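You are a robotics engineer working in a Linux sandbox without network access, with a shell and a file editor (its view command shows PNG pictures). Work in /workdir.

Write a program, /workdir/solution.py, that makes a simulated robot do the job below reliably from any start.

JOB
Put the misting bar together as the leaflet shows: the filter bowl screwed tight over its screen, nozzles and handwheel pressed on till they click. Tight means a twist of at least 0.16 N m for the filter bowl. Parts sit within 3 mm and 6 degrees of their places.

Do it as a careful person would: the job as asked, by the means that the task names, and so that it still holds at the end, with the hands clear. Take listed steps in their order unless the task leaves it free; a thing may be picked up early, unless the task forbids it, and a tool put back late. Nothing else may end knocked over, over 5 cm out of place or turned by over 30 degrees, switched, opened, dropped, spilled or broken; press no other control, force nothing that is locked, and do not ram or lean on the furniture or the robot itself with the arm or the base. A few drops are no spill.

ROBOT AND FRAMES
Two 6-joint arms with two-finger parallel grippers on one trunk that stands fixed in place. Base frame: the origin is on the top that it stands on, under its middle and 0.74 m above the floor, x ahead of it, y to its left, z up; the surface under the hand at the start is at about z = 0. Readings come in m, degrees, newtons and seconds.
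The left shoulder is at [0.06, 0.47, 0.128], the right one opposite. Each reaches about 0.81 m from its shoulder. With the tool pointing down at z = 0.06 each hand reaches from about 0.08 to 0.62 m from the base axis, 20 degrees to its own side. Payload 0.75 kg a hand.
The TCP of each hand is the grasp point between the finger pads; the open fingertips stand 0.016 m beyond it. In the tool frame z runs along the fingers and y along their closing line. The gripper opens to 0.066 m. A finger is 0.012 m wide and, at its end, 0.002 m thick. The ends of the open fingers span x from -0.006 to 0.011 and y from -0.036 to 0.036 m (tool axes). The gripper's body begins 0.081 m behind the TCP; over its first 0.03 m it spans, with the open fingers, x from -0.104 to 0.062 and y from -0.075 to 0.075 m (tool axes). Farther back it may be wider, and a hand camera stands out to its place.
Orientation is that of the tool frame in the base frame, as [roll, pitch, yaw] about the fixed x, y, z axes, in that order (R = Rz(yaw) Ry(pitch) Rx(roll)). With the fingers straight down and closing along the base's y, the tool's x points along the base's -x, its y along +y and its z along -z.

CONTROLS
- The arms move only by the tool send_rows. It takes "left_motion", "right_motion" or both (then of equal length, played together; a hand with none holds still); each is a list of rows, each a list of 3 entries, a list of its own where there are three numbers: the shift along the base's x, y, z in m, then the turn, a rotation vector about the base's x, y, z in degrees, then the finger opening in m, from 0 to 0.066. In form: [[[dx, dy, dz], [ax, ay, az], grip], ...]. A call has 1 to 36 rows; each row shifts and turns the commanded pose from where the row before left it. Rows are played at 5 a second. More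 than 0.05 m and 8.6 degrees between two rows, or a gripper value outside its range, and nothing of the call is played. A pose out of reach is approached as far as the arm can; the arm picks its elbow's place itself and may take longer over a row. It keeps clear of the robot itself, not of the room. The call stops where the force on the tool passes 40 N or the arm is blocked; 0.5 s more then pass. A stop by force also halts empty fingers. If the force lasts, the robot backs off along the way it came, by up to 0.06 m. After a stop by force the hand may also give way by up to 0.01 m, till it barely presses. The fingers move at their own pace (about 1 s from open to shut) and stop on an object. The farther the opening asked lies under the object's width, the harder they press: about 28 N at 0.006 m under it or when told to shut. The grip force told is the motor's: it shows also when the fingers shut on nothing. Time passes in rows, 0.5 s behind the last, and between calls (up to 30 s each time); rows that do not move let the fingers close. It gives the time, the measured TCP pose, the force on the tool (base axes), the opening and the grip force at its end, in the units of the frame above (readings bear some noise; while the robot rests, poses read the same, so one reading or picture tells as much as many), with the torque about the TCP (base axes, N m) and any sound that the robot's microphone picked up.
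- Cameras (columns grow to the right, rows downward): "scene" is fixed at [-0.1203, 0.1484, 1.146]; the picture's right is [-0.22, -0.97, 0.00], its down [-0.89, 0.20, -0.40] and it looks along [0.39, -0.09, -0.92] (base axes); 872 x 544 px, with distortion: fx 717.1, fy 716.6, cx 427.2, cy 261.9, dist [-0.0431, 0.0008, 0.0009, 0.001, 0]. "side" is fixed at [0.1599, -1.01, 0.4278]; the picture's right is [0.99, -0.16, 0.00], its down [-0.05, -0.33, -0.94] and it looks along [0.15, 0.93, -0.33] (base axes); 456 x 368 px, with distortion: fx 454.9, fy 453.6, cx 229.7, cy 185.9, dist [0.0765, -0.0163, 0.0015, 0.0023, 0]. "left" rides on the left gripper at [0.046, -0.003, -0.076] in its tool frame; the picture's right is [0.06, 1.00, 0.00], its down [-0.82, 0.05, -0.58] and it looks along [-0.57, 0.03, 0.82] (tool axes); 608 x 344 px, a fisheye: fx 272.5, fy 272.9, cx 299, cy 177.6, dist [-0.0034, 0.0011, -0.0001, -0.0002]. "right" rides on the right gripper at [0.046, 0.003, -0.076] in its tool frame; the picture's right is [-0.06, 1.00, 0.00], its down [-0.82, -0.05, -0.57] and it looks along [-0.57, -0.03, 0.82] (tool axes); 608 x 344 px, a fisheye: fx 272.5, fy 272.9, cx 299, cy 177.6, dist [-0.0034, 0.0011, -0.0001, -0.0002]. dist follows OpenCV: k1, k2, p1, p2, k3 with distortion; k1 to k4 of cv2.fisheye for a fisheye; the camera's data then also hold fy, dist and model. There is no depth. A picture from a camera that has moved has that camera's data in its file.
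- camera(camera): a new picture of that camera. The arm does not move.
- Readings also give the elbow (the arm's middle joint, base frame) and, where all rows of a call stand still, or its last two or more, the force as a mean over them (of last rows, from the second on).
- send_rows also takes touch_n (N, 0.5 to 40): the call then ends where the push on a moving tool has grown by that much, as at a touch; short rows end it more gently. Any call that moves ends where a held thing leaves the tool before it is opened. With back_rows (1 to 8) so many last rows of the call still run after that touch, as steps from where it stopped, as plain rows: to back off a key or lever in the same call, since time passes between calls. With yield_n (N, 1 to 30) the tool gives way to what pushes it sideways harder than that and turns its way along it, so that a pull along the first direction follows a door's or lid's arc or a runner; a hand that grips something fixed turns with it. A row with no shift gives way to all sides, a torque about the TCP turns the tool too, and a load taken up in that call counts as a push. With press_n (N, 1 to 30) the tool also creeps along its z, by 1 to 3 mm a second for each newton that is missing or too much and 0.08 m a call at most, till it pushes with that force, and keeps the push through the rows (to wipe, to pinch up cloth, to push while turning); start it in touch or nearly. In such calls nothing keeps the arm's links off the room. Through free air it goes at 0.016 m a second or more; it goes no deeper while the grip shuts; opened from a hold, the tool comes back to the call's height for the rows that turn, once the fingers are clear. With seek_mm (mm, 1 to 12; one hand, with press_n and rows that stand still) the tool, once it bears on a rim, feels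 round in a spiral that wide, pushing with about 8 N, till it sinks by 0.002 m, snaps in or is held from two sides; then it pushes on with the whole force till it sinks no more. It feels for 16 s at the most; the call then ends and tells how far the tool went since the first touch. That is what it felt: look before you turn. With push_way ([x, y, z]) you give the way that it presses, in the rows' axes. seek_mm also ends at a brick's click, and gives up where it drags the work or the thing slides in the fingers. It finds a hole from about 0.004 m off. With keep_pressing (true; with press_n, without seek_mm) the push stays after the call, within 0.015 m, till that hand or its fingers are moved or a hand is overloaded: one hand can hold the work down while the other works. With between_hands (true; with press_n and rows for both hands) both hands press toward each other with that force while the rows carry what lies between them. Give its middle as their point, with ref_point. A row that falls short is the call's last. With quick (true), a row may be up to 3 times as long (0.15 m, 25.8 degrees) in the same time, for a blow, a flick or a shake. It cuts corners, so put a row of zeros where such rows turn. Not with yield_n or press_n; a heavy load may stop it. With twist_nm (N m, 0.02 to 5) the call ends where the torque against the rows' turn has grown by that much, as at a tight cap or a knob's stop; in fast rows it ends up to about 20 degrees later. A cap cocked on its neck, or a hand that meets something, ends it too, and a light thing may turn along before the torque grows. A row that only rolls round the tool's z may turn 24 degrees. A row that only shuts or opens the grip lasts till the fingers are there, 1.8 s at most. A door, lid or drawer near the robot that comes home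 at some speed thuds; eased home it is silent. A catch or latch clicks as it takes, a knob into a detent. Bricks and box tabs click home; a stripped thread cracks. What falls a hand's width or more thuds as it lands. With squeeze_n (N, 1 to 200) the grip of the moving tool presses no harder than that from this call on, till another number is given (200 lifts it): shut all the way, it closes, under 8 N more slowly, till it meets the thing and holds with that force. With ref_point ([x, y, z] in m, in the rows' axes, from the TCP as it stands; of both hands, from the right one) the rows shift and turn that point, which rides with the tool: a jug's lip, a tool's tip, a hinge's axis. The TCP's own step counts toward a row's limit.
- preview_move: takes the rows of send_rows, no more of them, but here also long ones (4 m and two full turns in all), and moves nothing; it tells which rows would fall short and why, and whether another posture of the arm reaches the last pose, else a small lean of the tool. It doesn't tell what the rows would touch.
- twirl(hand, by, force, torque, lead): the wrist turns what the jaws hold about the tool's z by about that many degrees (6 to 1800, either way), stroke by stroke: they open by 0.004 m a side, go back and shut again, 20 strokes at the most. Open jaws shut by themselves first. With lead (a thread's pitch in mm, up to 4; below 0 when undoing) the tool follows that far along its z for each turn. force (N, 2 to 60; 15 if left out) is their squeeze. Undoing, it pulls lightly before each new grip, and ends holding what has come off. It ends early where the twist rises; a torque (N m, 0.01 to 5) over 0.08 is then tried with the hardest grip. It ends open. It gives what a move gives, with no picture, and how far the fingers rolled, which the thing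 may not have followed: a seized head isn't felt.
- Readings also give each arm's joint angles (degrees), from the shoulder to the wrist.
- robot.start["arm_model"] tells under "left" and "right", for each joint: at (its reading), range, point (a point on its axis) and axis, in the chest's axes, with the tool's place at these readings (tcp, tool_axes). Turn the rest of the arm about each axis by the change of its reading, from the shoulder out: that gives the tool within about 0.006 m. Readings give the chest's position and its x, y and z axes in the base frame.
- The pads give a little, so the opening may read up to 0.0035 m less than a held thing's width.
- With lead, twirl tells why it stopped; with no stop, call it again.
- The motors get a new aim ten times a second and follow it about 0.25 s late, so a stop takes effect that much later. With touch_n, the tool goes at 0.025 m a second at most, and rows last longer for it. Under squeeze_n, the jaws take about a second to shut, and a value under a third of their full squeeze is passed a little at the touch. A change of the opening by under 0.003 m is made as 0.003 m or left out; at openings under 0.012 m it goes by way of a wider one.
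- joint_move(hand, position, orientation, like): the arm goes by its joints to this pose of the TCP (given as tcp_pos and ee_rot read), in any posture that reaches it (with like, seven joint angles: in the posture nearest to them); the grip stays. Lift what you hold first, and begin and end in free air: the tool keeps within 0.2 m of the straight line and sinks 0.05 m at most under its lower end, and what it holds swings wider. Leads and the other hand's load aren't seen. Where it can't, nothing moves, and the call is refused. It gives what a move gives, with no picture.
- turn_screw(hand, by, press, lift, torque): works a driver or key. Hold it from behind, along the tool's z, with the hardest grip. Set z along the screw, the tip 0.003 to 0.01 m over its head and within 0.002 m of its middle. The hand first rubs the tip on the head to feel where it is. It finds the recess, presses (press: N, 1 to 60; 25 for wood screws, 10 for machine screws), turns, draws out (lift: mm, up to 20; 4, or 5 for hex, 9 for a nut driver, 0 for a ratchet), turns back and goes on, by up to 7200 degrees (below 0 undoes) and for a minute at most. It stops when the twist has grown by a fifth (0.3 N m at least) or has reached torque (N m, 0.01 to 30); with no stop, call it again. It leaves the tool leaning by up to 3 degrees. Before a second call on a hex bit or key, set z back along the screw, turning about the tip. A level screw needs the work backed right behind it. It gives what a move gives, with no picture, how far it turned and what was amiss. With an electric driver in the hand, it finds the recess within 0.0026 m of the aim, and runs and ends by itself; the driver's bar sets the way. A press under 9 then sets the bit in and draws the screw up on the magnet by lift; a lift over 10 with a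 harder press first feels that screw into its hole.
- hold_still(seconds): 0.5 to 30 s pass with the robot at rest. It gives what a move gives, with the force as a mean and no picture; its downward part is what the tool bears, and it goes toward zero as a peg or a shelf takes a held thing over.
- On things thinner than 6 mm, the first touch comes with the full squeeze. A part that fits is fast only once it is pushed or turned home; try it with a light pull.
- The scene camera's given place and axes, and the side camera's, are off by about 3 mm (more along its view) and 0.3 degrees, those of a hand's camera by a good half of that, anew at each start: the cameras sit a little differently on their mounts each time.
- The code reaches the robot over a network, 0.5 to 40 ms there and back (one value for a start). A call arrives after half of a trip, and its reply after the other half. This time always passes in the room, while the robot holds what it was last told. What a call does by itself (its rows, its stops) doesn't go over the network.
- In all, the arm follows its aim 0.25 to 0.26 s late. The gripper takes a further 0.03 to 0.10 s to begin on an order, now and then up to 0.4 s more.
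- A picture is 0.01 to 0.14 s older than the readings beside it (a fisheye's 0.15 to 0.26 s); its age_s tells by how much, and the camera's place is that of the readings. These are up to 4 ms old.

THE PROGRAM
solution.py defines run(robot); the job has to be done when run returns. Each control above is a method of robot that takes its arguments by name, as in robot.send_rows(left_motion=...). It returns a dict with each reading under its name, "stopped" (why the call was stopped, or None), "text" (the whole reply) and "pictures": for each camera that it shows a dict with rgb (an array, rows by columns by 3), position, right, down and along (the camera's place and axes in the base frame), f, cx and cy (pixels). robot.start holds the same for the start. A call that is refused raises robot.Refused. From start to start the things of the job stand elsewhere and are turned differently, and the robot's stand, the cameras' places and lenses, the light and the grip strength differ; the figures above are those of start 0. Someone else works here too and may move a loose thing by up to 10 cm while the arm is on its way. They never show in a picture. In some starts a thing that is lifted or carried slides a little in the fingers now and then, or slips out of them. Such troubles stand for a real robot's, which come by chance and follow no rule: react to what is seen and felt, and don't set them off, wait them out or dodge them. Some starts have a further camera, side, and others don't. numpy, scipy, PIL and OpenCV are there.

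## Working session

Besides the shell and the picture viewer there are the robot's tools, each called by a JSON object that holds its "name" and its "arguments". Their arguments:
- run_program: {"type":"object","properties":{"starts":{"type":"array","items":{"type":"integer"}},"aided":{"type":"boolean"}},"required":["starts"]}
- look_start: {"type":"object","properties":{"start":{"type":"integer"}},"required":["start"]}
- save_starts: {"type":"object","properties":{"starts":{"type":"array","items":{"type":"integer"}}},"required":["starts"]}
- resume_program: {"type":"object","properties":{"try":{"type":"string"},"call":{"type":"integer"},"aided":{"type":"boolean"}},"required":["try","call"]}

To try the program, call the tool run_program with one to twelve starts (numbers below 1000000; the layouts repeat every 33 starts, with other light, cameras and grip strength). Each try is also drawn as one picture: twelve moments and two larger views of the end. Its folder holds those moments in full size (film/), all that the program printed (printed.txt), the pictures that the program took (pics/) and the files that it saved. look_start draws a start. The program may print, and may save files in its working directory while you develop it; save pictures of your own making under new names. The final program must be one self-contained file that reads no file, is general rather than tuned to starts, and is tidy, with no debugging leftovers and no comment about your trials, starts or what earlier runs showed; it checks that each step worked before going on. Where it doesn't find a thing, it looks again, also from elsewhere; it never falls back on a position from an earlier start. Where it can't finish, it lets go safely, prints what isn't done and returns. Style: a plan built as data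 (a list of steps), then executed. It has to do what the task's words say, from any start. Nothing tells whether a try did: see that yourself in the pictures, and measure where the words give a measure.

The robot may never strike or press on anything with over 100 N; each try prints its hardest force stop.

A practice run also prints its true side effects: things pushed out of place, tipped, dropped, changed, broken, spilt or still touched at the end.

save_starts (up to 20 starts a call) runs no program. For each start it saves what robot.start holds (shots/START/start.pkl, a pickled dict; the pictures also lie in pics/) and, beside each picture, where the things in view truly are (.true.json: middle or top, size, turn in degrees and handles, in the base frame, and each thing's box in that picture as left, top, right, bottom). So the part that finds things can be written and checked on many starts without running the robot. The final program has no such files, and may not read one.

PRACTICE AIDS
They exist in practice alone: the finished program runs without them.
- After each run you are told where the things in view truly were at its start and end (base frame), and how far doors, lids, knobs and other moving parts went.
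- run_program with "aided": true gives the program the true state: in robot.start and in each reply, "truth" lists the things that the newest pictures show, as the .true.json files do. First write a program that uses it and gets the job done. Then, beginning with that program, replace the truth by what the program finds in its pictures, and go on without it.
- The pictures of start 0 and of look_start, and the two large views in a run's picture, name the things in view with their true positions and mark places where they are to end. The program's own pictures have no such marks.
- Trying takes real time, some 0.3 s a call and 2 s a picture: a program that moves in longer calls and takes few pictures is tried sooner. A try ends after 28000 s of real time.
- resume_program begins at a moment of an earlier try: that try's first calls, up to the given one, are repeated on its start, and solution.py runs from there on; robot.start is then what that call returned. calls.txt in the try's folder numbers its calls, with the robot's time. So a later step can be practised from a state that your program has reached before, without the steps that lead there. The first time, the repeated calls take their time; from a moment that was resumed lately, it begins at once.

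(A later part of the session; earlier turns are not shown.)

View /workdir/dev/c.png

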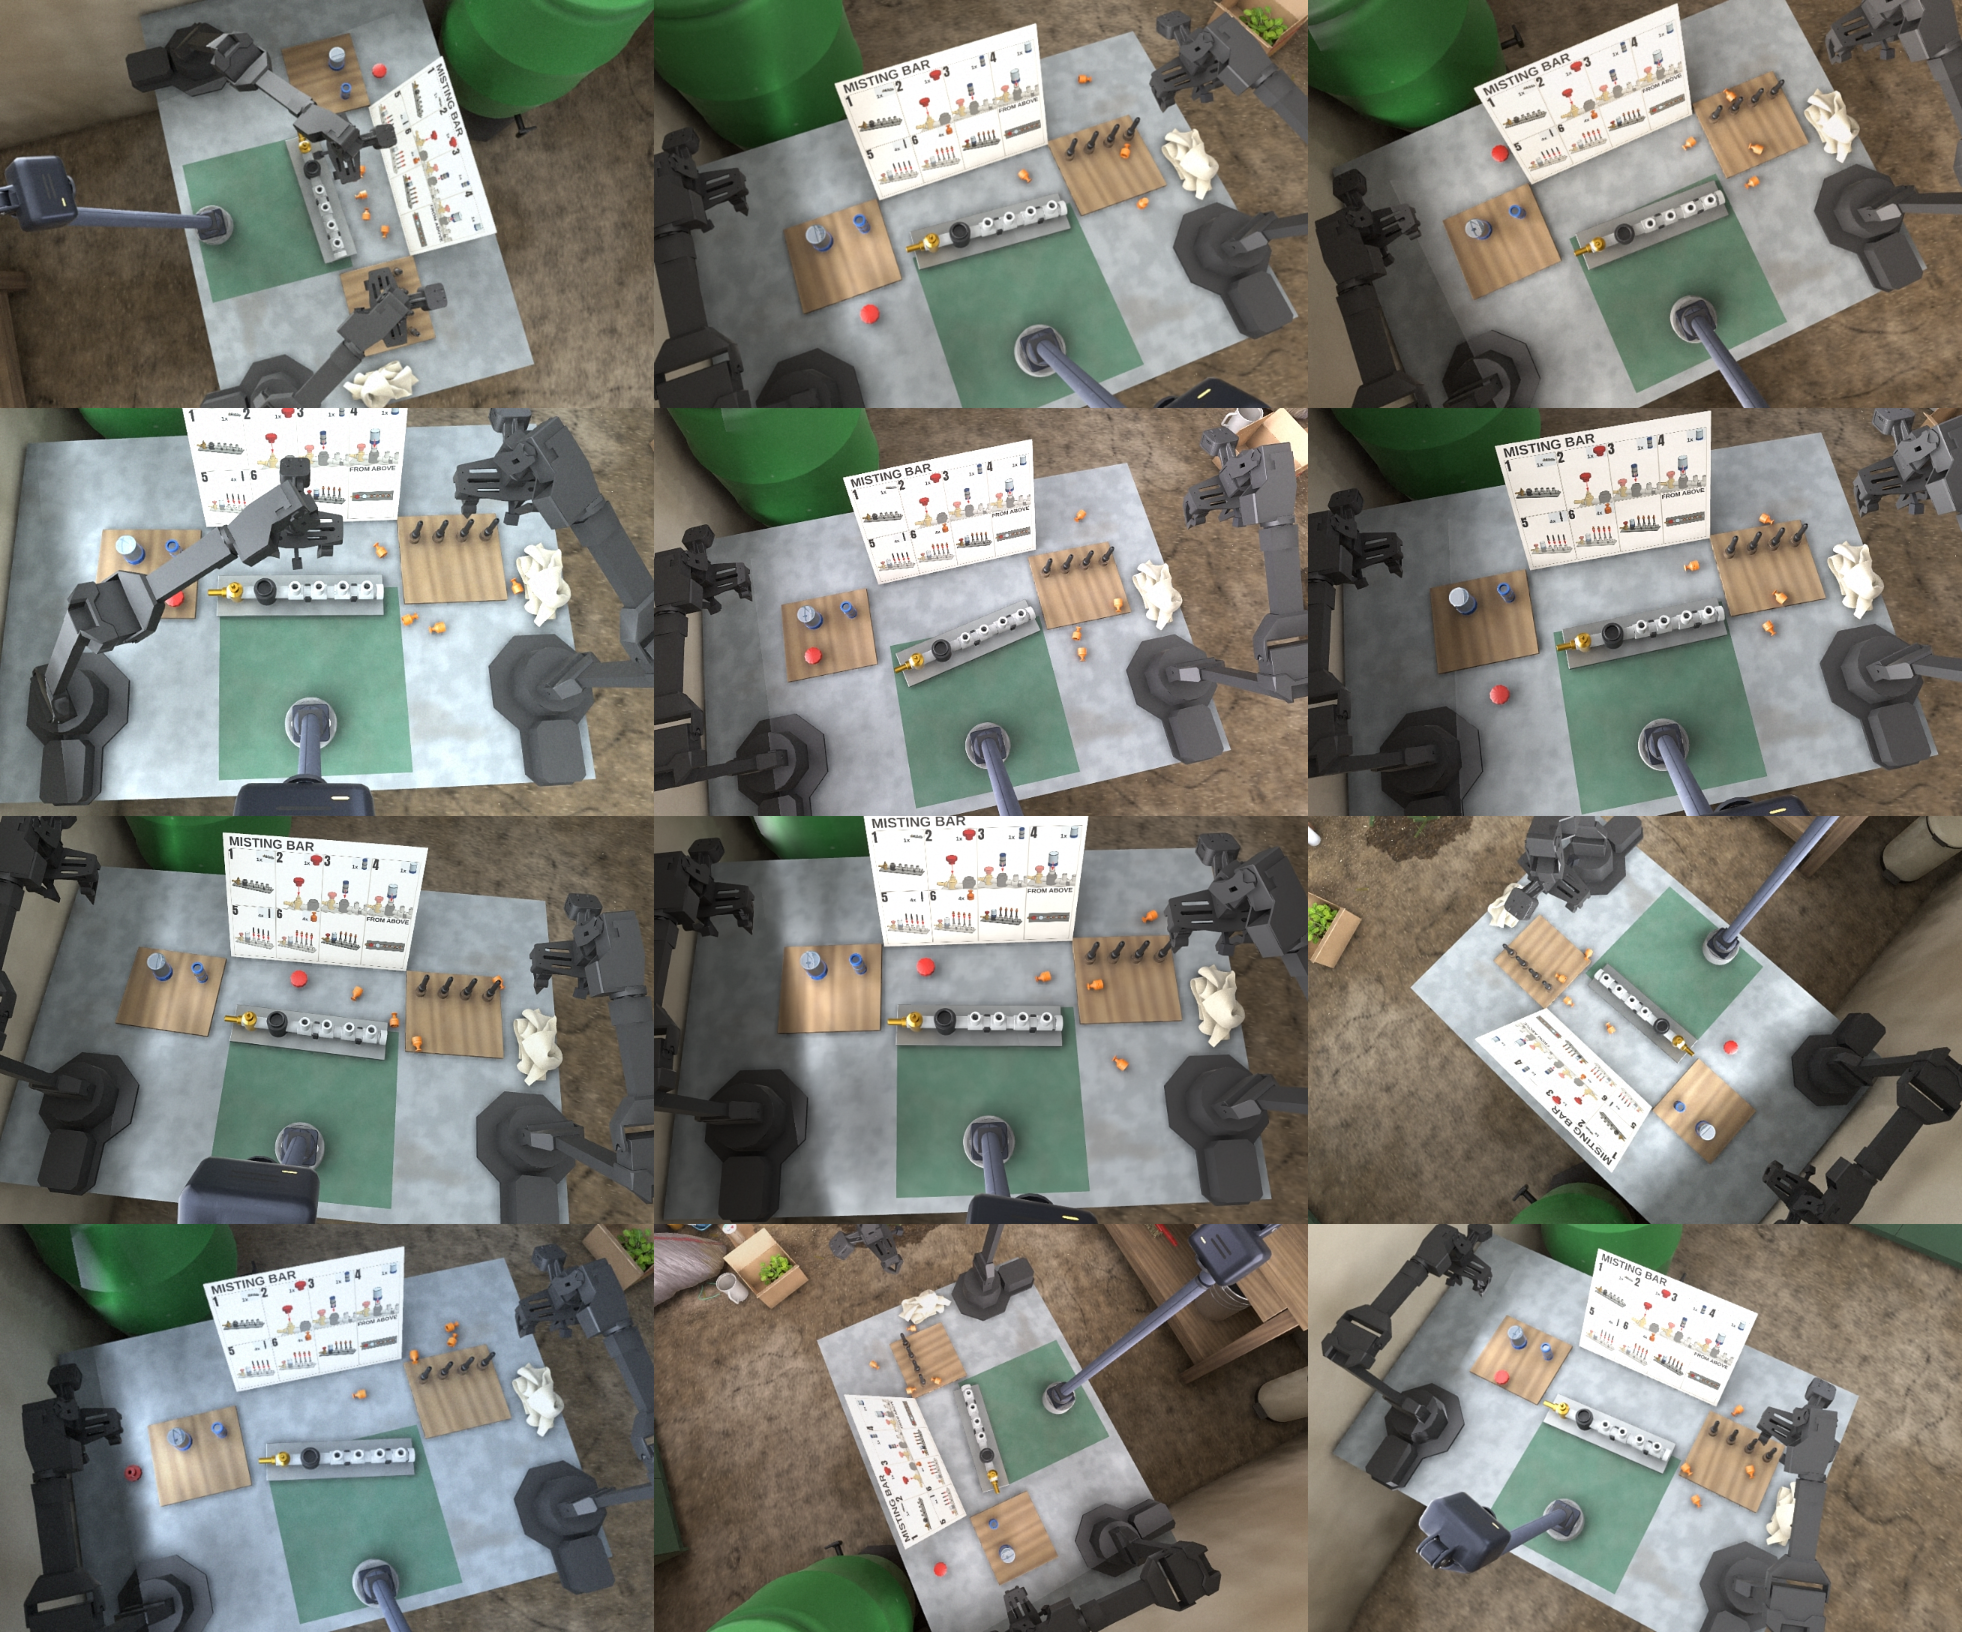

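View /workdir/dev/d.png

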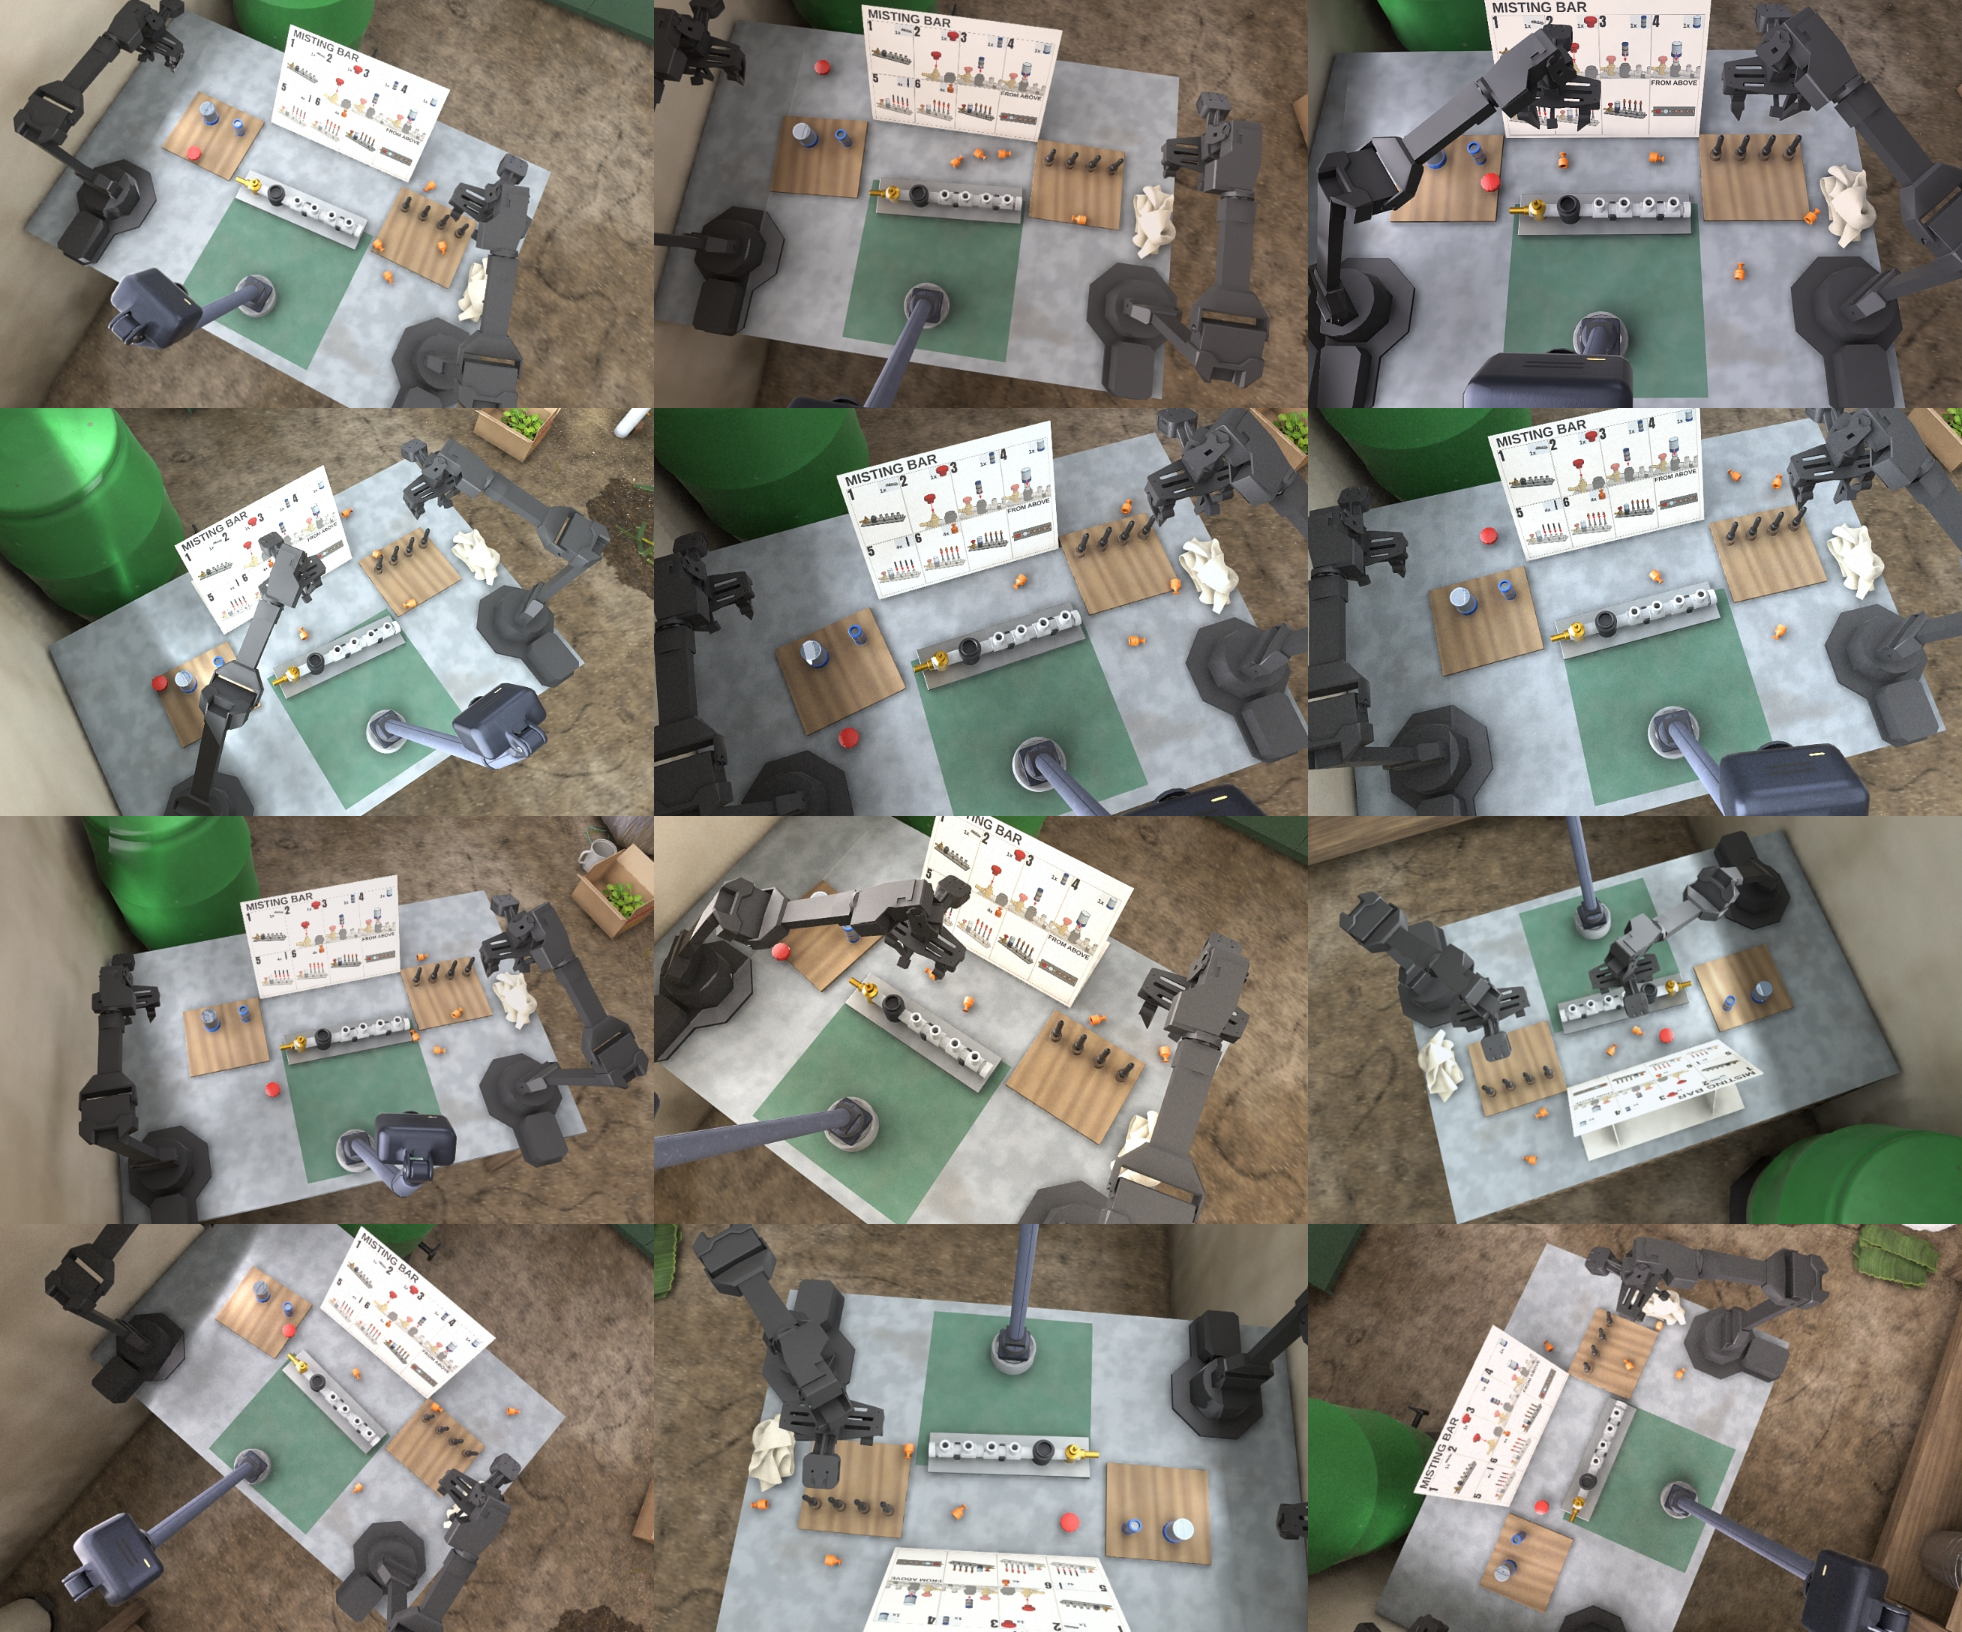

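```bash
cd /workdir; cat > dev/base.py <<'EOF'
import numpy as np, pickle, time
from scipy.spatial.transform import Rotation as Rot
LOG=[]
def rpy(e): return Rot.from_euler('xyz',e,degrees=True).as_matrix()
def toolR(yaw=0,pitch=0,roll=0):
    # yaw: heading of the camera's view; pitch: fingers lean toward the heading
    return Rot.from_euler('ZYX',[yaw,-pitch,roll],degrees=True).as_matrix()@np.diag([-1.,1,-1])
class X:
    def __init__(s,robot):
        s.r=robot; s.last=robot.start; s.grip={'left':0.066,'right':0.066}
        s.rec('start',robot.start)
    def rec(s,tag,r):
        d={k:v for k,v in r.items() if k!='pictures'}
        d['pictures']={c:dict(p) for c,p in r.get('pictures',{}).items()}
        d['tag']=tag; LOG.append(d)
        if 'left_tcp_pos' in r or 'right_tcp_pos' in r: s.last={**s.last,**r}
        return r
    def pose(s,h): return np.array(s.last[h+'_tcp_pos']),rpy(s.last[h+'_ee_rot'])
    def go(s,h,p,R=None,grip=None,step=0.04,tag='go',**kw):
        p0,R0=s.pose(h)
        if R is None: R=R0
        if grip is not None: s.grip[h]=grip
        d=np.array(p)-p0; w=Rot.from_matrix(R@R0.T).as_rotvec(degrees=True)
        n=int(max(1,np.ceil(np.linalg.norm(d)/step),np.ceil(np.linalg.norm(w)/8)))
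        rows=[[list(d/n),list(w/n),s.grip[h]]]*n
        while rows:
            r=s.rec(tag,s.r.send_rows(**{h+'_motion':rows[:36]},**kw)); rows=rows[36:]
            if r['stopped']: print('STOP',r['stopped']); break
        return r
    def rel(s,h,d,w=(0,0,0),n=1,grip=None,tag='rel',**kw):
        if grip is not None: s.grip[h]=grip
        rows=[[list(np.array(d)/n),list(np.array(w)/n),s.grip[h]]]*n
        return s.rec(tag,s.r.send_rows(**{h+'_motion':rows},**kw))
    def cam(s,c,tag='cam'): return s.rec(tag,s.r.camera(camera=c))
    def save(s): pickle.dump(LOG,open('log.pkl','wb'))
EOF
cat dev/base.py > solution.py; cat >> solution.py <<'EOF'
def run(robot):
    x=X(robot)
    t=time.time()
    r=x.go('left',[0.33,0.2,0.2],toolR(0)); print(r['text'],list(r['pictures']),time.time()-t); t=time.time()
    r=x.rel('left',[0,0,0]); print(r['left_tcp_pos'],list(r['pictures']),time.time()-t); t=time.time()
    r=x.rel('left',[0,0,0]); print(r['left_tcp_pos'],list(r['pictures']),time.time()-t); t=time.time()
    r=x.cam('left'); print(r['text'],list(r.keys()),time.time()-t); t=time.time()
    for p,R in [([0.32,0.13,0.13],toolR(0)),([0.30,0.10,0.11],toolR(0,35)),([0.30,0.02,0.13],toolR(-20,20)),([0.30,0.12,0.13],toolR(-50,20)),([0.30,0.2,0.17],toolR(0,0)),([0.40,0.31,0.12],toolR(0,0)),([0.38,0.31,0.08],toolR(0,35)),([0.33,0.40,0.13],toolR(0,0)),([0.31,0.40,0.05],toolR(0,35)),([0.33,0.45,0.22],toolR(0,0))]:
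        r=x.go('left',p,R); print(p,r['left_tcp_pos'],r['left_ee_rot'],r['left_ft_force'],r['time_s'],list(r['pictures']),time.time()-t); t=time.time()
        x.cam('left')
    for p,R in [([0.25,-0.244,0.07],toolR(0)),([0.24,-0.244,0.045],toolR(0,10)),([0.38,-0.3,0.08],toolR(0,45)),([0.39,-0.3,0.15],toolR(0,0)),([0.32,-0.09,0.15],toolR(0,0)),([0.30,-0.09,0.12],toolR(20,30)),([0.25,-0.3,0.22],toolR(0,0))]:
        r=x.go('right',p,R); print(p,r['right_tcp_pos'],r['right_ee_rot'],r['right_ft_force'],r['time_s'],list(r['pictures']),time.time()-t); t=time.time()
        x.cam('right')
    import os,sys; print(os.getcwd(),os.listdir('.'),os.path.exists('/workdir/dev'),sys.version, [m for m in dir(robot)])
    x.save()
EOF
python3 -c "import torch" ; python3 -c "import sklearn"; python3 -c "import numba"; python3 -c "import matplotlib"; which gcc; pip list 2>/dev/null
```

```text
Traceback (most recent call last):
  File "<string>", line 1, in <module>
    import torch
ModuleNotFoundError: No module named 'torch'
Traceback (most recent call last):
  File "<string>", line 1, in <module>
    import sklearn
ModuleNotFoundError: No module named 'sklearn'
Traceback (most recent call last):
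  File "<string>", line 1, in <module>
    import numba
ModuleNotFoundError: No module named 'numba'
Traceback (most recent call last):
  File "<string>", line 1, in <module>
    import matplotlib
ModuleNotFoundError: No module named 'matplotlib'
which: no gcc in (/usr/local/sbin:/usr/local/bin:/usr/sbin:/usr/bin:/sbin:/bin)
```

{"name": "run_program", "arguments": {"starts": [0], "aided": true}}

```text
start 0: the program ran to its end; ended at 30 s after 38 calls; force stops 0; side effects: none; picture: runs/003_start0/film.png
truly, at the start (base frame, m): misting pipe middle [0.309, 0.015, 0.04], turned -86.0 degrees; black riser middle [0.435, -0.237, 0.053], turned -90.0 degrees; black riser middle [0.435, -0.289, 0.053], turned -90.0 degrees; black riser middle [0.435, -0.341, 0.053], turned -90.0 degrees; black riser middle [0.435, -0.393, 0.053], turned -90.0 degrees; filter screen middle [0.43, 0.265, 0.037], turned -90.0 degrees; orange mist nozzle middle [0.168, -0.244, 0.01], turned 127.0 degrees; orange mist nozzle middle [0.501, -0.48, 0.01], turned 104.0 degrees; orange mist nozzle middle [0.407, -0.138, 0.01], turned 46.0 degrees; orange mist nozzle middle [0.243, -0.244, 0.01], turned 162.0 degrees; filter bowl middle [0.43, 0.36, 0.04], turned 180.0 degrees; red handwheel middle [0.331, 0.402, 0.022], turned 57.0 degrees; seed cloth middle [0.326, -0.501, 0.024], its own corners [[0.227, -0.481, 0.014], [0.301, -0.509, 0.001], [0.419, -0.518, 0.001], [0.319, -0.46, 0.038]], 14% lying open; parts board middle [0.39, -0.315, 0.012], turned -90.0 degrees; parts board middle [0.39, 0.33, 0.004], turned -90.0 degrees
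truly, at the end (base frame, m): misting pipe middle [0.309, 0.015, 0.04], turned -86.0 degrees; black riser middle [0.435, -0.237, 0.053], turned -90.0 degrees; black riser middle [0.435, -0.289, 0.053], turned -90.0 degrees; black riser middle [0.435, -0.341, 0.053], turned -90.0 degrees; black riser middle [0.435, -0.393, 0.053], turned -90.0 degrees; filter screen middle [0.43, 0.265, 0.037], turned -90.0 degrees; orange mist nozzle middle [0.168, -0.244, 0.01], turned 127.0 degrees; orange mist nozzle middle [0.501, -0.48, 0.01], turned 104.0 degrees; orange mist nozzle middle [0.407, -0.138, 0.01], turned 46.0 degrees; orange mist nozzle middle [0.243, -0.244, 0.01], turned 162.0 degrees; filter bowl middle [0.43, 0.36, 0.04], turned 180.0 degrees; red handwheel middle [0.331, 0.402, 0.022], turned 57.0 degrees; parts board middle [0.39, 0.33, 0.004], turned -90.0 degrees; parts board middle [0.39, -0.315, 0.012], turned -90.0 degrees; seed cloth middle [0.326, -0.501, 0.024], its own corners [[0.227, -0.481, 0.014], [0.301, -0.509, 0.001], [0.419, -0.518, 0.001], [0.319, -0.46, 0.038]], 14% lying open
7955281734466553
[0.32, 0.13, 0.13] [0.3205, 0.1327, 0.1301] [179.8, 0.4, 179.9] [-1.7, 1.5, -0.4] 4.7 [] 0.8640377521514893
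[0.3, 0.1, 0.11] [0.3014, 0.0964, 0.1121] [-179.4, 34.9, -180.0] [0.2, -0.9, -0.3] 6.3 [] 1.9129841327667236
[0.3, 0.02, 0.13] [0.2972, 0.0222, 0.1256] [179.8, 20.4, 159.9] [-0.5, 2.6, -1.2] 7.6 [] 2.1054418087005615
[0.3, 0.12, 0.13] [0.3027, 0.1156, 0.1295] [-179.4, 19.1, 130.4] [1.0, -1.9, 0.2] 8.9 [] 1.7944281101226807
[0.3, 0.2, 0.17] [0.2966, 0.2022, 0.1666] [178.6, 0.3, 179.0] [1.4, 1.0, -0.5] 10.9 [] 2.258000612258911
[0.4, 0.31, 0.12] [0.4012, 0.3103, 0.1302] [-178.9, 0.3, -178.8] [0.3, -0.5, -0.1] 12.2 [] 1.7353317737579346
[0.38, 0.31, 0.08] [0.3822, 0.3093, 0.0776] [180.0, 34.4, -179.9] [2.5, -0.6, -0.2] 13.8 [] 2.1087629795074463
[0.33, 0.4, 0.13] [0.3267, 0.3998, 0.1292] [-180.0, 0.2, 179.6] [-0.8, -1.0, -0.9] 15.3 [] 1.840982437133789
[0.31, 0.4, 0.05] [0.3144, 0.4004, 0.0574] [-179.3, 35.5, -179.4] [0.4, -0.8, 1.4] 16.9 [] 1.6806895732879639
[0.33, 0.45, 0.22] [0.3255, 0.4471, 0.2128] [179.9, -0.1, 179.7] [-1.8, -0.2, -0.6] 18.5 [] 1.7811126708984375
[0.25, -0.244, 0.07] [0.2503, -0.2455, 0.0743] [179.9, 0.5, 180.0] [1.0, 0.2, 0.8] 20.4 [] 2.265603542327881
[0.24, -0.244, 0.045] [0.2399, -0.2428, 0.0447] [-179.9, 9.8, -180.0] [0.8, 0.7, 1.1] 21.4 [] 1.3983266353607178
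[0.38, -0.3, 0.08] [0.3781, -0.2984, 0.079] [179.9, 45.0, -179.5] [0.2, 0.1, 0.9] 23.0 [] 1.8134374618530273
[0.39, -0.3, 0.15] [0.3874, -0.3025, 0.1437] [-179.3, -0.1, 179.7] [-1.8, -0.7, -0.4] 24.7 [] 2.0424647331237793
[0.32, -0.09, 0.15] [0.3224, -0.0931, 0.1491] [-179.5, -0.3, -179.7] [-2.4, -1.7, 0.1] 26.5 [] 2.3254709243774414
[0.3, -0.09, 0.12] [0.3027, -0.0865, 0.1169] [-180.0, 29.3, -160.2] [0.8, 2.6, -0.7] 28.0 [] 1.8849976062774658
[0.25, -0.3, 0.22] [0.2501, -0.2987, 0.2242] [179.9, 1.0, 179.8] [-0.2, 0.0, -1.5] 29.9 [] 2.0598344802856445
/workdir/runs/003_start0 ['.link', 'solution.py', 'printed.txt', 'pics'] True 3.13.15 (main, Aug  5 2026, 12:25:43) [GCC 15.3.0] ['Refused', '__class__', '__copy__', '__deepcopy__', '__delattr__', '__dict__', '__dir__', '__doc__', '__eq__', '__firstlineno__', '__format__', '__ge__', '__getattr__', '__getattribute__', '__getstate__', '__gt__', '__hash__', '__init__', '__init_subclass__', '__le__', '__lt__', '__module__', '__ne__', '__new__', '__reduce__', '__reduce_ex__', '__repr__', '__setattr__', '__sizeof__', '__static_attributes__', '__str__', '__subclasshook__', '__weakref__', '_answer', '_n', 'start']
```

```bash
cd /workdir/runs/003_start0; ls . pics | head -40; head -c 2500 printed.txt; head -5 calls.txt; python3 -c "
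import pickle,cv2,numpy as np
L=pickle.load(open('log.pkl','rb'))
ims=[p['rgb'][:,:,::-1] for d in L[1:] for p in d['pictures'].values()]
print(len(ims))
cv2.imwrite('/workdir/dev/a.png',np.vstack([np.hstack(ims[i*3:i*3+3]) for i in range(3)]))
cv2.imwrite('/workdir/dev/b.png',np.vstack([np.hstack(ims[i*3:i*3+3]) for i in range(3,6)]))
"
```

```text
.:
calls.txt
film
film.png
log.pkl
pics
printed.txt
solution.py

pics:
000_left.json
000_left.png
000_right.json
000_right.png
000_scene.json
000_scene.png
000_side.json
000_side.png
004_left.json
004_left.png
006_left.json
006_left.png
009_left.json
009_left.png
011_left.json
011_left.png
013_left.json
013_left.png
015_left.json
015_left.png
018_left.json
018_left.png
020_left.json
020_left.png
022_left.json
022_left.png
024_left.json
024_left.png
027_left.json
027_left.png
time_s: 2.2
left_tcp_pos: [0.3271, 0.2038, 0.198]
left_ee_rot: [179.0, -0.1, 179.9]
left_ft_force: [-1.4, 1.6, -1.0]
left_ft_torque: [0.01, 0.02, -0.01]
left_opening: 0.0661
left_grasp_force: 0.0
left_joint angles: [45.2, 4.1, 0.0, 90.7, -0.6, 86.0, 45.1]
left_elbow: [0.117, 0.4121, 0.4231]
right_tcp_pos: [0.3123, -0.3786, 0.2611]
right_ee_rot: [-179.5, -0.9, -180.0]
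right_ft_force: [0.2, -0.5, -0.6]
right_ft_torque: [0.02, 0.01, -0.03]
right_opening: 0.0661
right_grasp_force: 0.1
right_joint angles: [20.0, -16.2, 0.0, 100.8, -0.2, 96.4, 20.0]
right_elbow: [0.0349, -0.4789, 0.4331]
left joints allow a turn about the tool's z of: [220.0, -130.0]
chest position: [0.0, 0.0002, 0.128]
chest axes: [[1.0, 0.0, 0.0], [0.0, 1.0, 0.0], [0.0, 0.0, 1.0]] [] 1.7730376720428467
[0.3279, 0.2033, 0.1978] [] 0.5788528919219971
[0.3279, 0.2033, 0.1978] [] 0.6045079231262207
taken ['stopped', 'text', 'taken', 'truth', 'pictures'] 0.7955281734466553
[0.32, 0.13, 0.13] [0.3205, 0.1327, 0.1301] [179.8, 0.4, 179.9] [-1.7, 1.5, -0.4] 4.7 [] 0.8640377521514893
[0.3, 0.1, 0.11] [0.3014, 0.0964, 0.1121] [-179.4, 34.9, -180.0] [0.2, -0.9, -0.3] 6.3 [] 1.9129841327667236
[0.3, 0.02, 0.13] [0.2972, 0.0222, 0.1256] [179.8, 20.4, 159.9] [-0.5, 2.6, -1.2] 7.6 [] 2.1054418087005615
[0.3, 0.12, 0.13] [0.3027, 0.1156, 0.1295] [-179.4, 19.1, 130.4] [1.0, -1.9, 0.2] 8.9 [] 1.7944281101226807
[0.3, 0.2, 0.17] [0.2966, 0.2022, 0.1666] [178.6, 0.3, 179.0] [1.4, 1.0, -0.5] 10.9 [] 2.258000612258911
[0.4, 0.31, 0.12] [0.4012, 0.3103, 0.1302] [-178.9, 0.3, -178.8] [0.3, -0.5, -0.1] 12.2 [] 1.7353317737579346
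[0.38, 0.31, 0.08] [0.3822, 0.3093, 0.0776] [180.0, 34.4, -179.9] [2.5, -0.6, -0.2] 13.8 [] 2.1087629795074463
[0.33, 0.4, 0.13] [0.3267, 0.3998, 0.1292] [-180.0, 0.2, 179.6] [-0.8, -1.0, -0.9] 15.3 [] 1.840982437133789
[0.31, 0.4, 0.05] [0.3144, 0.4004, 0.0574] [-179.3, 35.5, -179.4] [0.4, -0.8, 1.4] 16.9 [] 1.6806895732879639
[0.33, 0.45, 0.22] [0.3255, 0.4471, 0.2128] [179.9, -0.1, 179.7] [-1.8, -0.2, -0.6] 18.5 [] 1.7811126708984375
[0.25, -0.244, 0.07] [0.2503, -0.2455, 0.0743] [179.9, 0.5, 180.0] [1.0, 0.2, 0.8] 20.4 [] 2.265603542327881
[0.24, -0.244, 0.045] [0.2399, -0.2428, 0.0447] [-179.9, 9.8, -180.0] [0.8, 0.7, 1.1] 21.4 [] 1.3983266353607178
[0.38, -0.3, 0.08] [0.3781, -0.2984, 0.079] [179.9, 45.0, -179.5] [0.2, 0.1, 0.9] 23.0 [] 1.8134374618530273
[0.39, -0.3, 0.15] [0.3874, -0.3025, 0.1437] [-179.3, -0.1, 179.7] [-1.8, -0.7, -0.4] 24.7 [] 2.0424647331237793
[0.32, -0.09, 0.15] [01 2.2 s send_rows
2 2.9 s send_rows
3 3.6 s send_rows
4 3.6 s camera
5 4.7 s send_rows
18
```

View /workdir/dev/a.png

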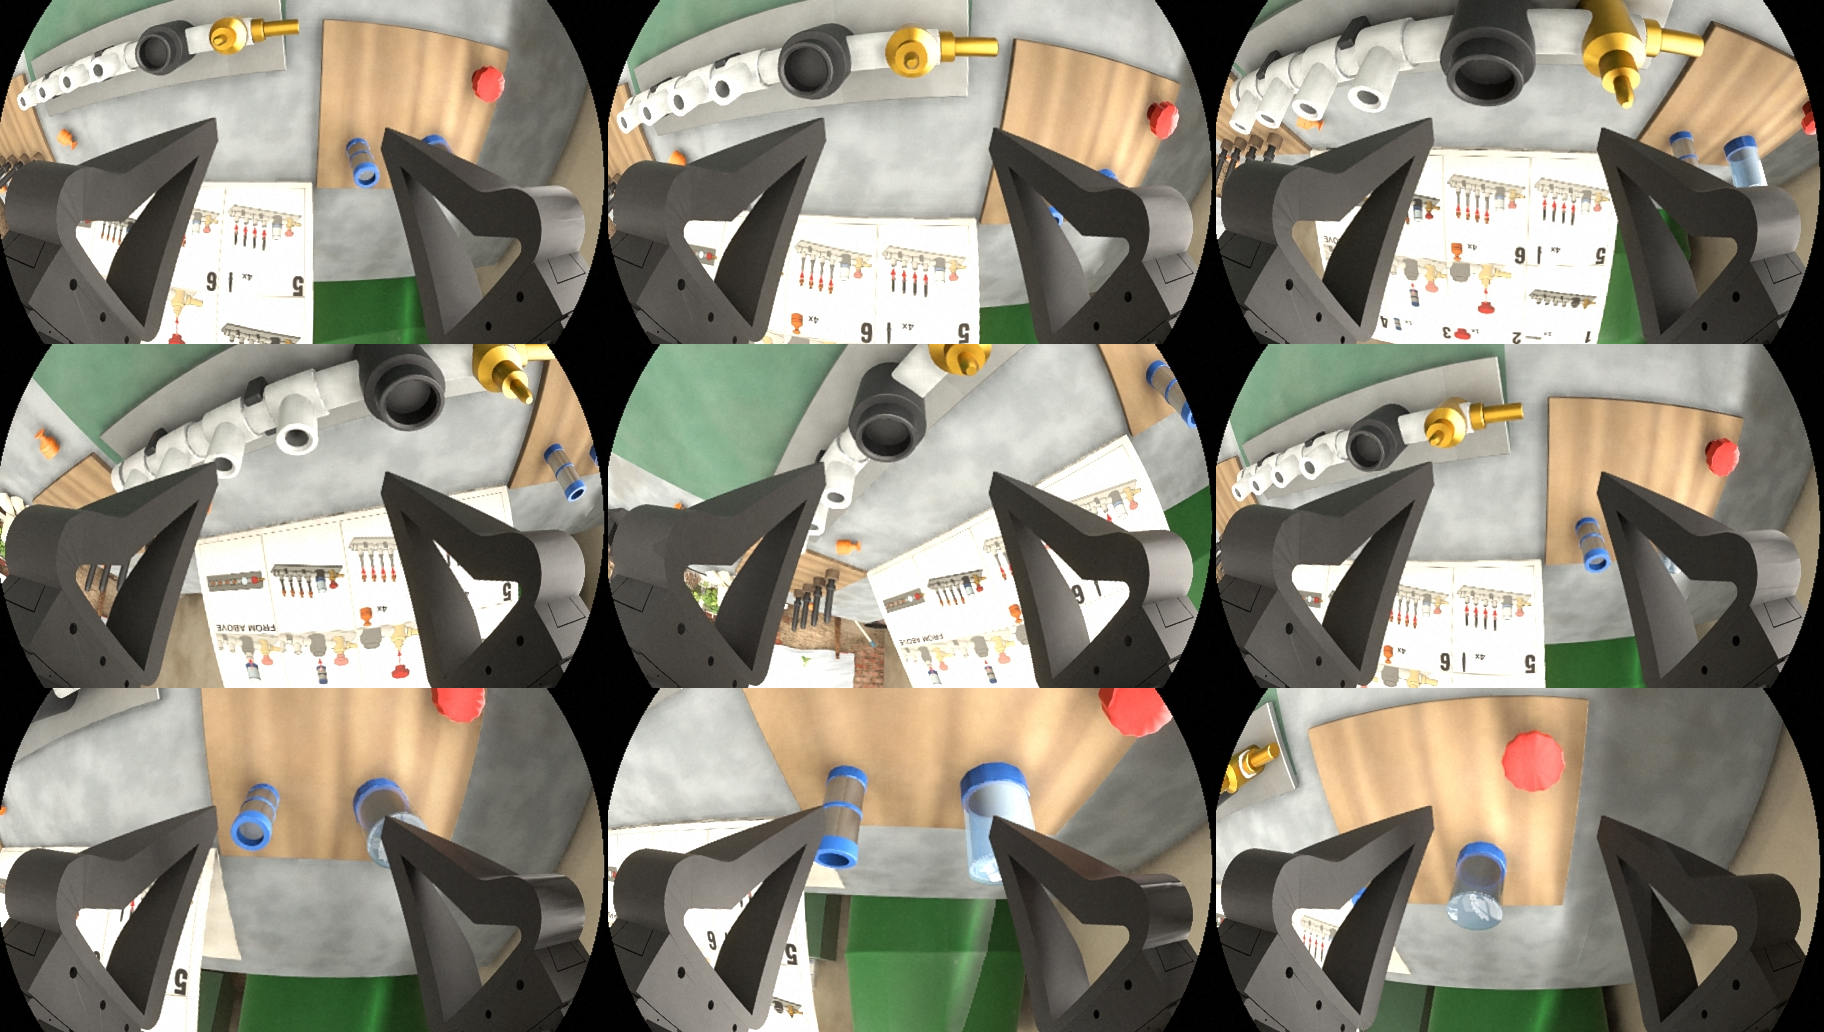

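View /workdir/dev/b.png

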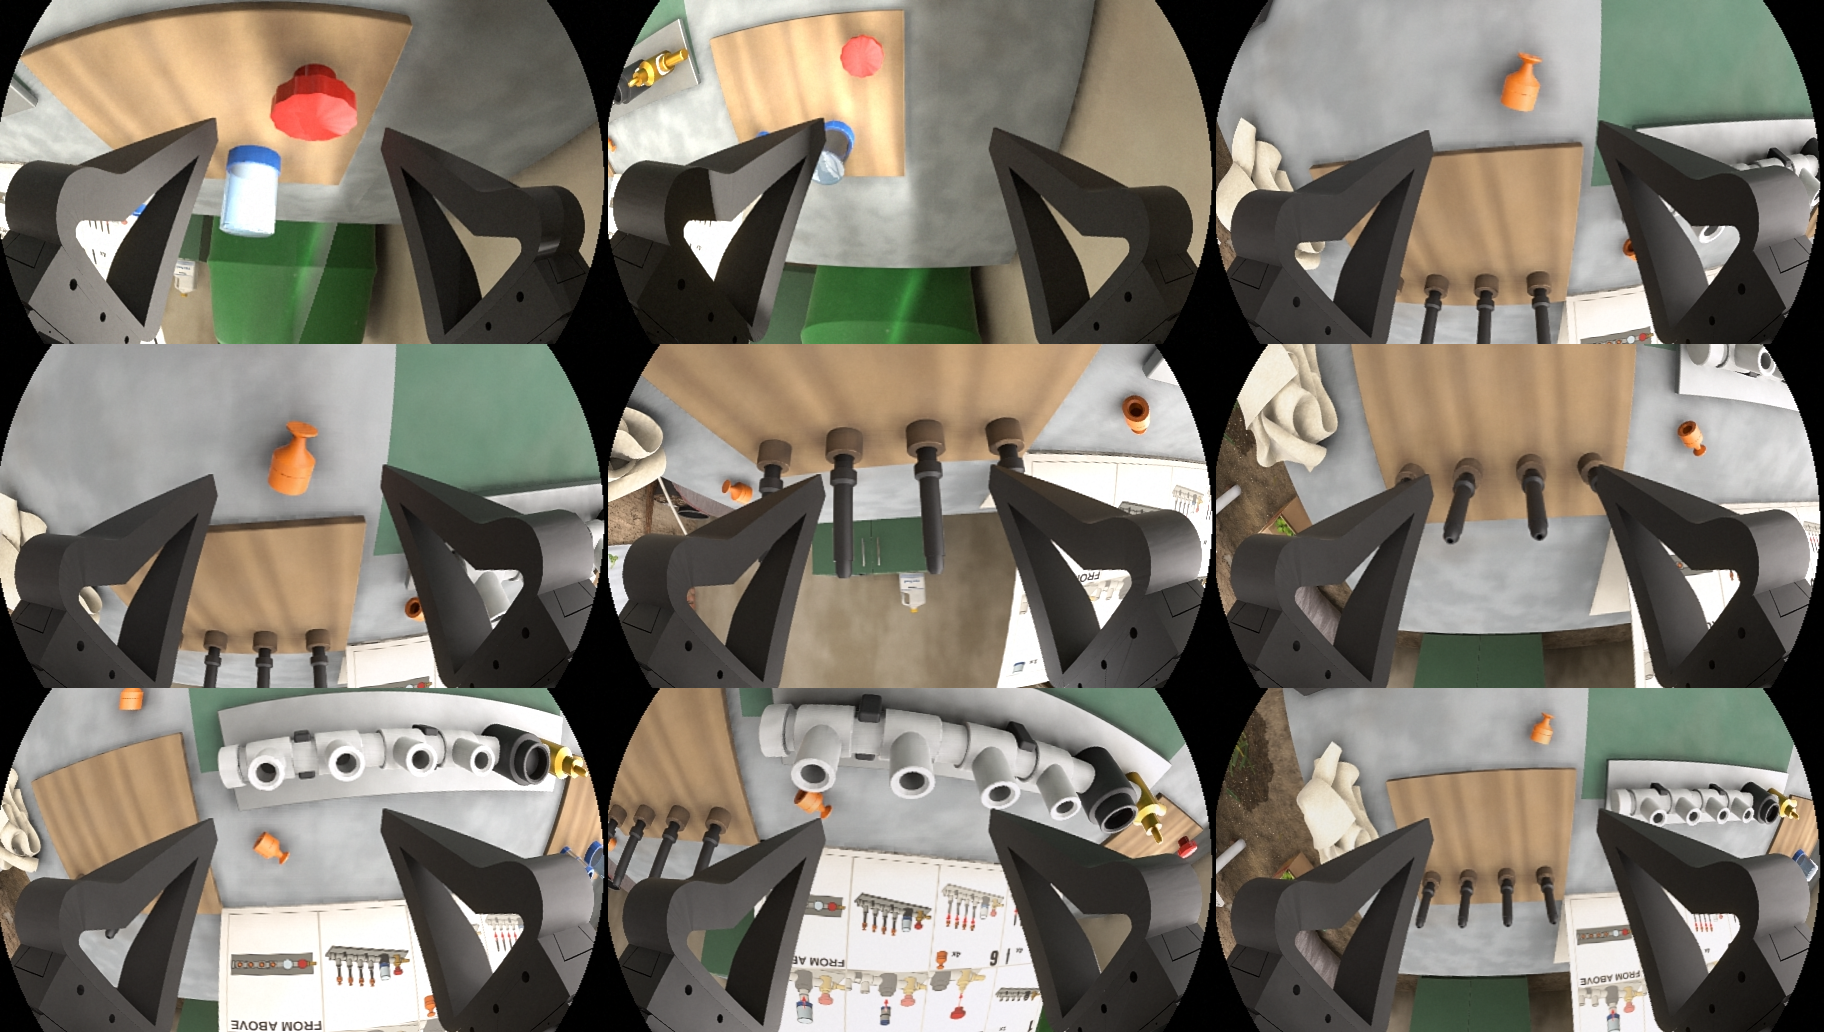

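```bash
cd /workdir/runs/003_start0; python3 -c "
import pickle,cv2,numpy as np
L=pickle.load(open('log.pkl','rb'))
ims=[p['rgb'][:,:,::-1] for d in L[1:] for p in d['pictures'].values()]
def z(i,x,y,w=130,h=130,s=3.5): return cv2.resize(ims[i][y:y+h,x:x+w],None,fx=s,fy=s,interpolation=cv2.INTER_CUBIC)
a=np.hstack([z(2,210,0),z(2,350,0),z(1,240,0),z(9,250,30)])
b=np.hstack([z(7,170,60),z(7,330,70),z(12,230,50),z(13,210,70,130,170)[:455]])
c=np.hstack([z(13,210,120),z(13,470,10),z(16,170,0),z(14,220,100)])
cv2.imwrite('/workdir/dev/a.png',np.vstack([a,b,c]))
d=[d for d in L if d['tag']=='cam'][3]
print(d['truth'])
print(d['taken'], {k:v for k,v in d['pictures']['left'].items() if k!='rgb'})
"; ls film
```

```text
[{'name': 'misting pipe', 'centre': [0.309, 0.015, 0.04], 'size': [0.365, 0.09, 0.08], 'yaw': -86.0, 'tilt': 0, 'foot_top_z': [0.0, 0.08]}, {'name': 'black riser', 'centre': [0.435, -0.237, 0.053], 'size': [0.017, 0.017, 0.09], 'yaw': -90.0, 'tilt': 0, 'foot_top_z': [0.008, 0.098]}, {'name': 'black riser', 'centre': [0.435, -0.289, 0.053], 'size': [0.017, 0.017, 0.09], 'yaw': -90.0, 'tilt': 0, 'foot_top_z': [0.008, 0.098]}, {'name': 'black riser', 'centre': [0.435, -0.341, 0.053], 'size': [0.017, 0.017, 0.09], 'yaw': -90.0, 'tilt': 0, 'foot_top_z': [0.008, 0.098]}, {'name': 'black riser', 'centre': [0.435, -0.393, 0.053], 'size': [0.017, 0.017, 0.09], 'yaw': -90.0, 'tilt': 0, 'foot_top_z': [0.008, 0.098]}, {'name': 'filter screen', 'centre': [0.43, 0.265, 0.037], 'size': [0.026, 0.026, 0.058], 'yaw': -90.0, 'tilt': 0, 'foot_top_z': [0.008, 0.066]}, {'name': 'orange mist nozzle', 'centre': [0.168, -0.244, 0.01], 'size': [0.02, 0.02, 0.03], 'yaw': 127.0, 'tilt': 90, 'foot_top_z': [0.0, 0.02]}, {'name': 'orange mist nozzle', 'centre': [0.501, -0.48, 0.01], 'size':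 [0.02, 0.02, 0.03], 'yaw': 104.0, 'tilt': 92, 'foot_top_z': [-0.005, 0.024]}, {'name': 'orange mist nozzle', 'centre': [0.407, -0.138, 0.01], 'size': [0.02, 0.02, 0.03], 'yaw': 46.0, 'tilt': 90, 'foot_top_z': [0.0, 0.02]}, {'name': 'orange mist nozzle', 'centre': [0.243, -0.244, 0.01], 'size': [0.02, 0.02, 0.03], 'yaw': 162.0, 'tilt': 90, 'foot_top_z': [0.0, 0.02]}, {'name': 'filter bowl', 'centre': [0.43, 0.36, 0.04], 'size': [0.044, 0.044, 0.063], 'yaw': 180.0, 'tilt': 0, 'foot_top_z': [0.008, 0.071]}, {'name': 'red handwheel', 'centre': [0.331, 0.402, 0.022], 'size': [0.04, 0.04, 0.027], 'yaw': 57.0, 'tilt': 0, 'foot_top_z': [0.008, 0.035]}, {'name': 'seed cloth', 'centre': [0.326, -0.501, 0.024], 'corners': [[0.276, -0.546, 0.008], [0.419, -0.518, 0.001], [0.378, -0.454, 0.013], [0.227, -0.481, 0.014]], 'top_z': 0.073, 'own_corners': [[0.227, -0.481, 0.014], [0.301, -0.509, 0.001], [0.419, -0.518, 0.001], [0.319, -0.46, 0.038]], 'lies_open': 0.14}, {'name': 'parts board', 'centre': [0.39, -0.315, 0.012], 'size': [0.22, 0.2, 0.024], 'yaw': -90.0, 'tilt': 0, 'foot_top_z': [0.0, 0.024]}, {'name': 'leaflet', 'centre': [0.58, 0.005, 0.133], 'size': [0.42, 0.193, 0.265], 'yaw': -90.0, 'tilt': 0, 'foot_top_z': [0.0, 0.265]}, {'name': 'parts board', 'centre': [0.39, 0.33, 0.004], 'size': [0.22, 0.2, 0.008], 'yaw': -90.0, 'tilt': 0, 'foot_top_z': [0.0, 0.008]}]
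 {'position': array([0.2306, 0.0434, 0.1801]), 'right': array([ 0.2888,  0.9572, -0.0175]), 'down': array([ 0.5461, -0.1497,  0.8243]), 'along': array([ 0.7864, -0.2477, -0.5659]), 'f': 272.5, 'cx': 299.0, 'cy': 177.6, 'fy': 272.9, 'dist': array([-0.0034,  0.0011, -0.0001, -0.0002]), 'model': 'fisheye', 'age_s': 0.222}
00_0s.png
01_6s.png
02_6s.png
03_12s.png
04_12s.png
05_19s.png
06_19s.png
07_25s.png
08_25s.png
09_30s.png
10_30s.png
11_30s.png
```

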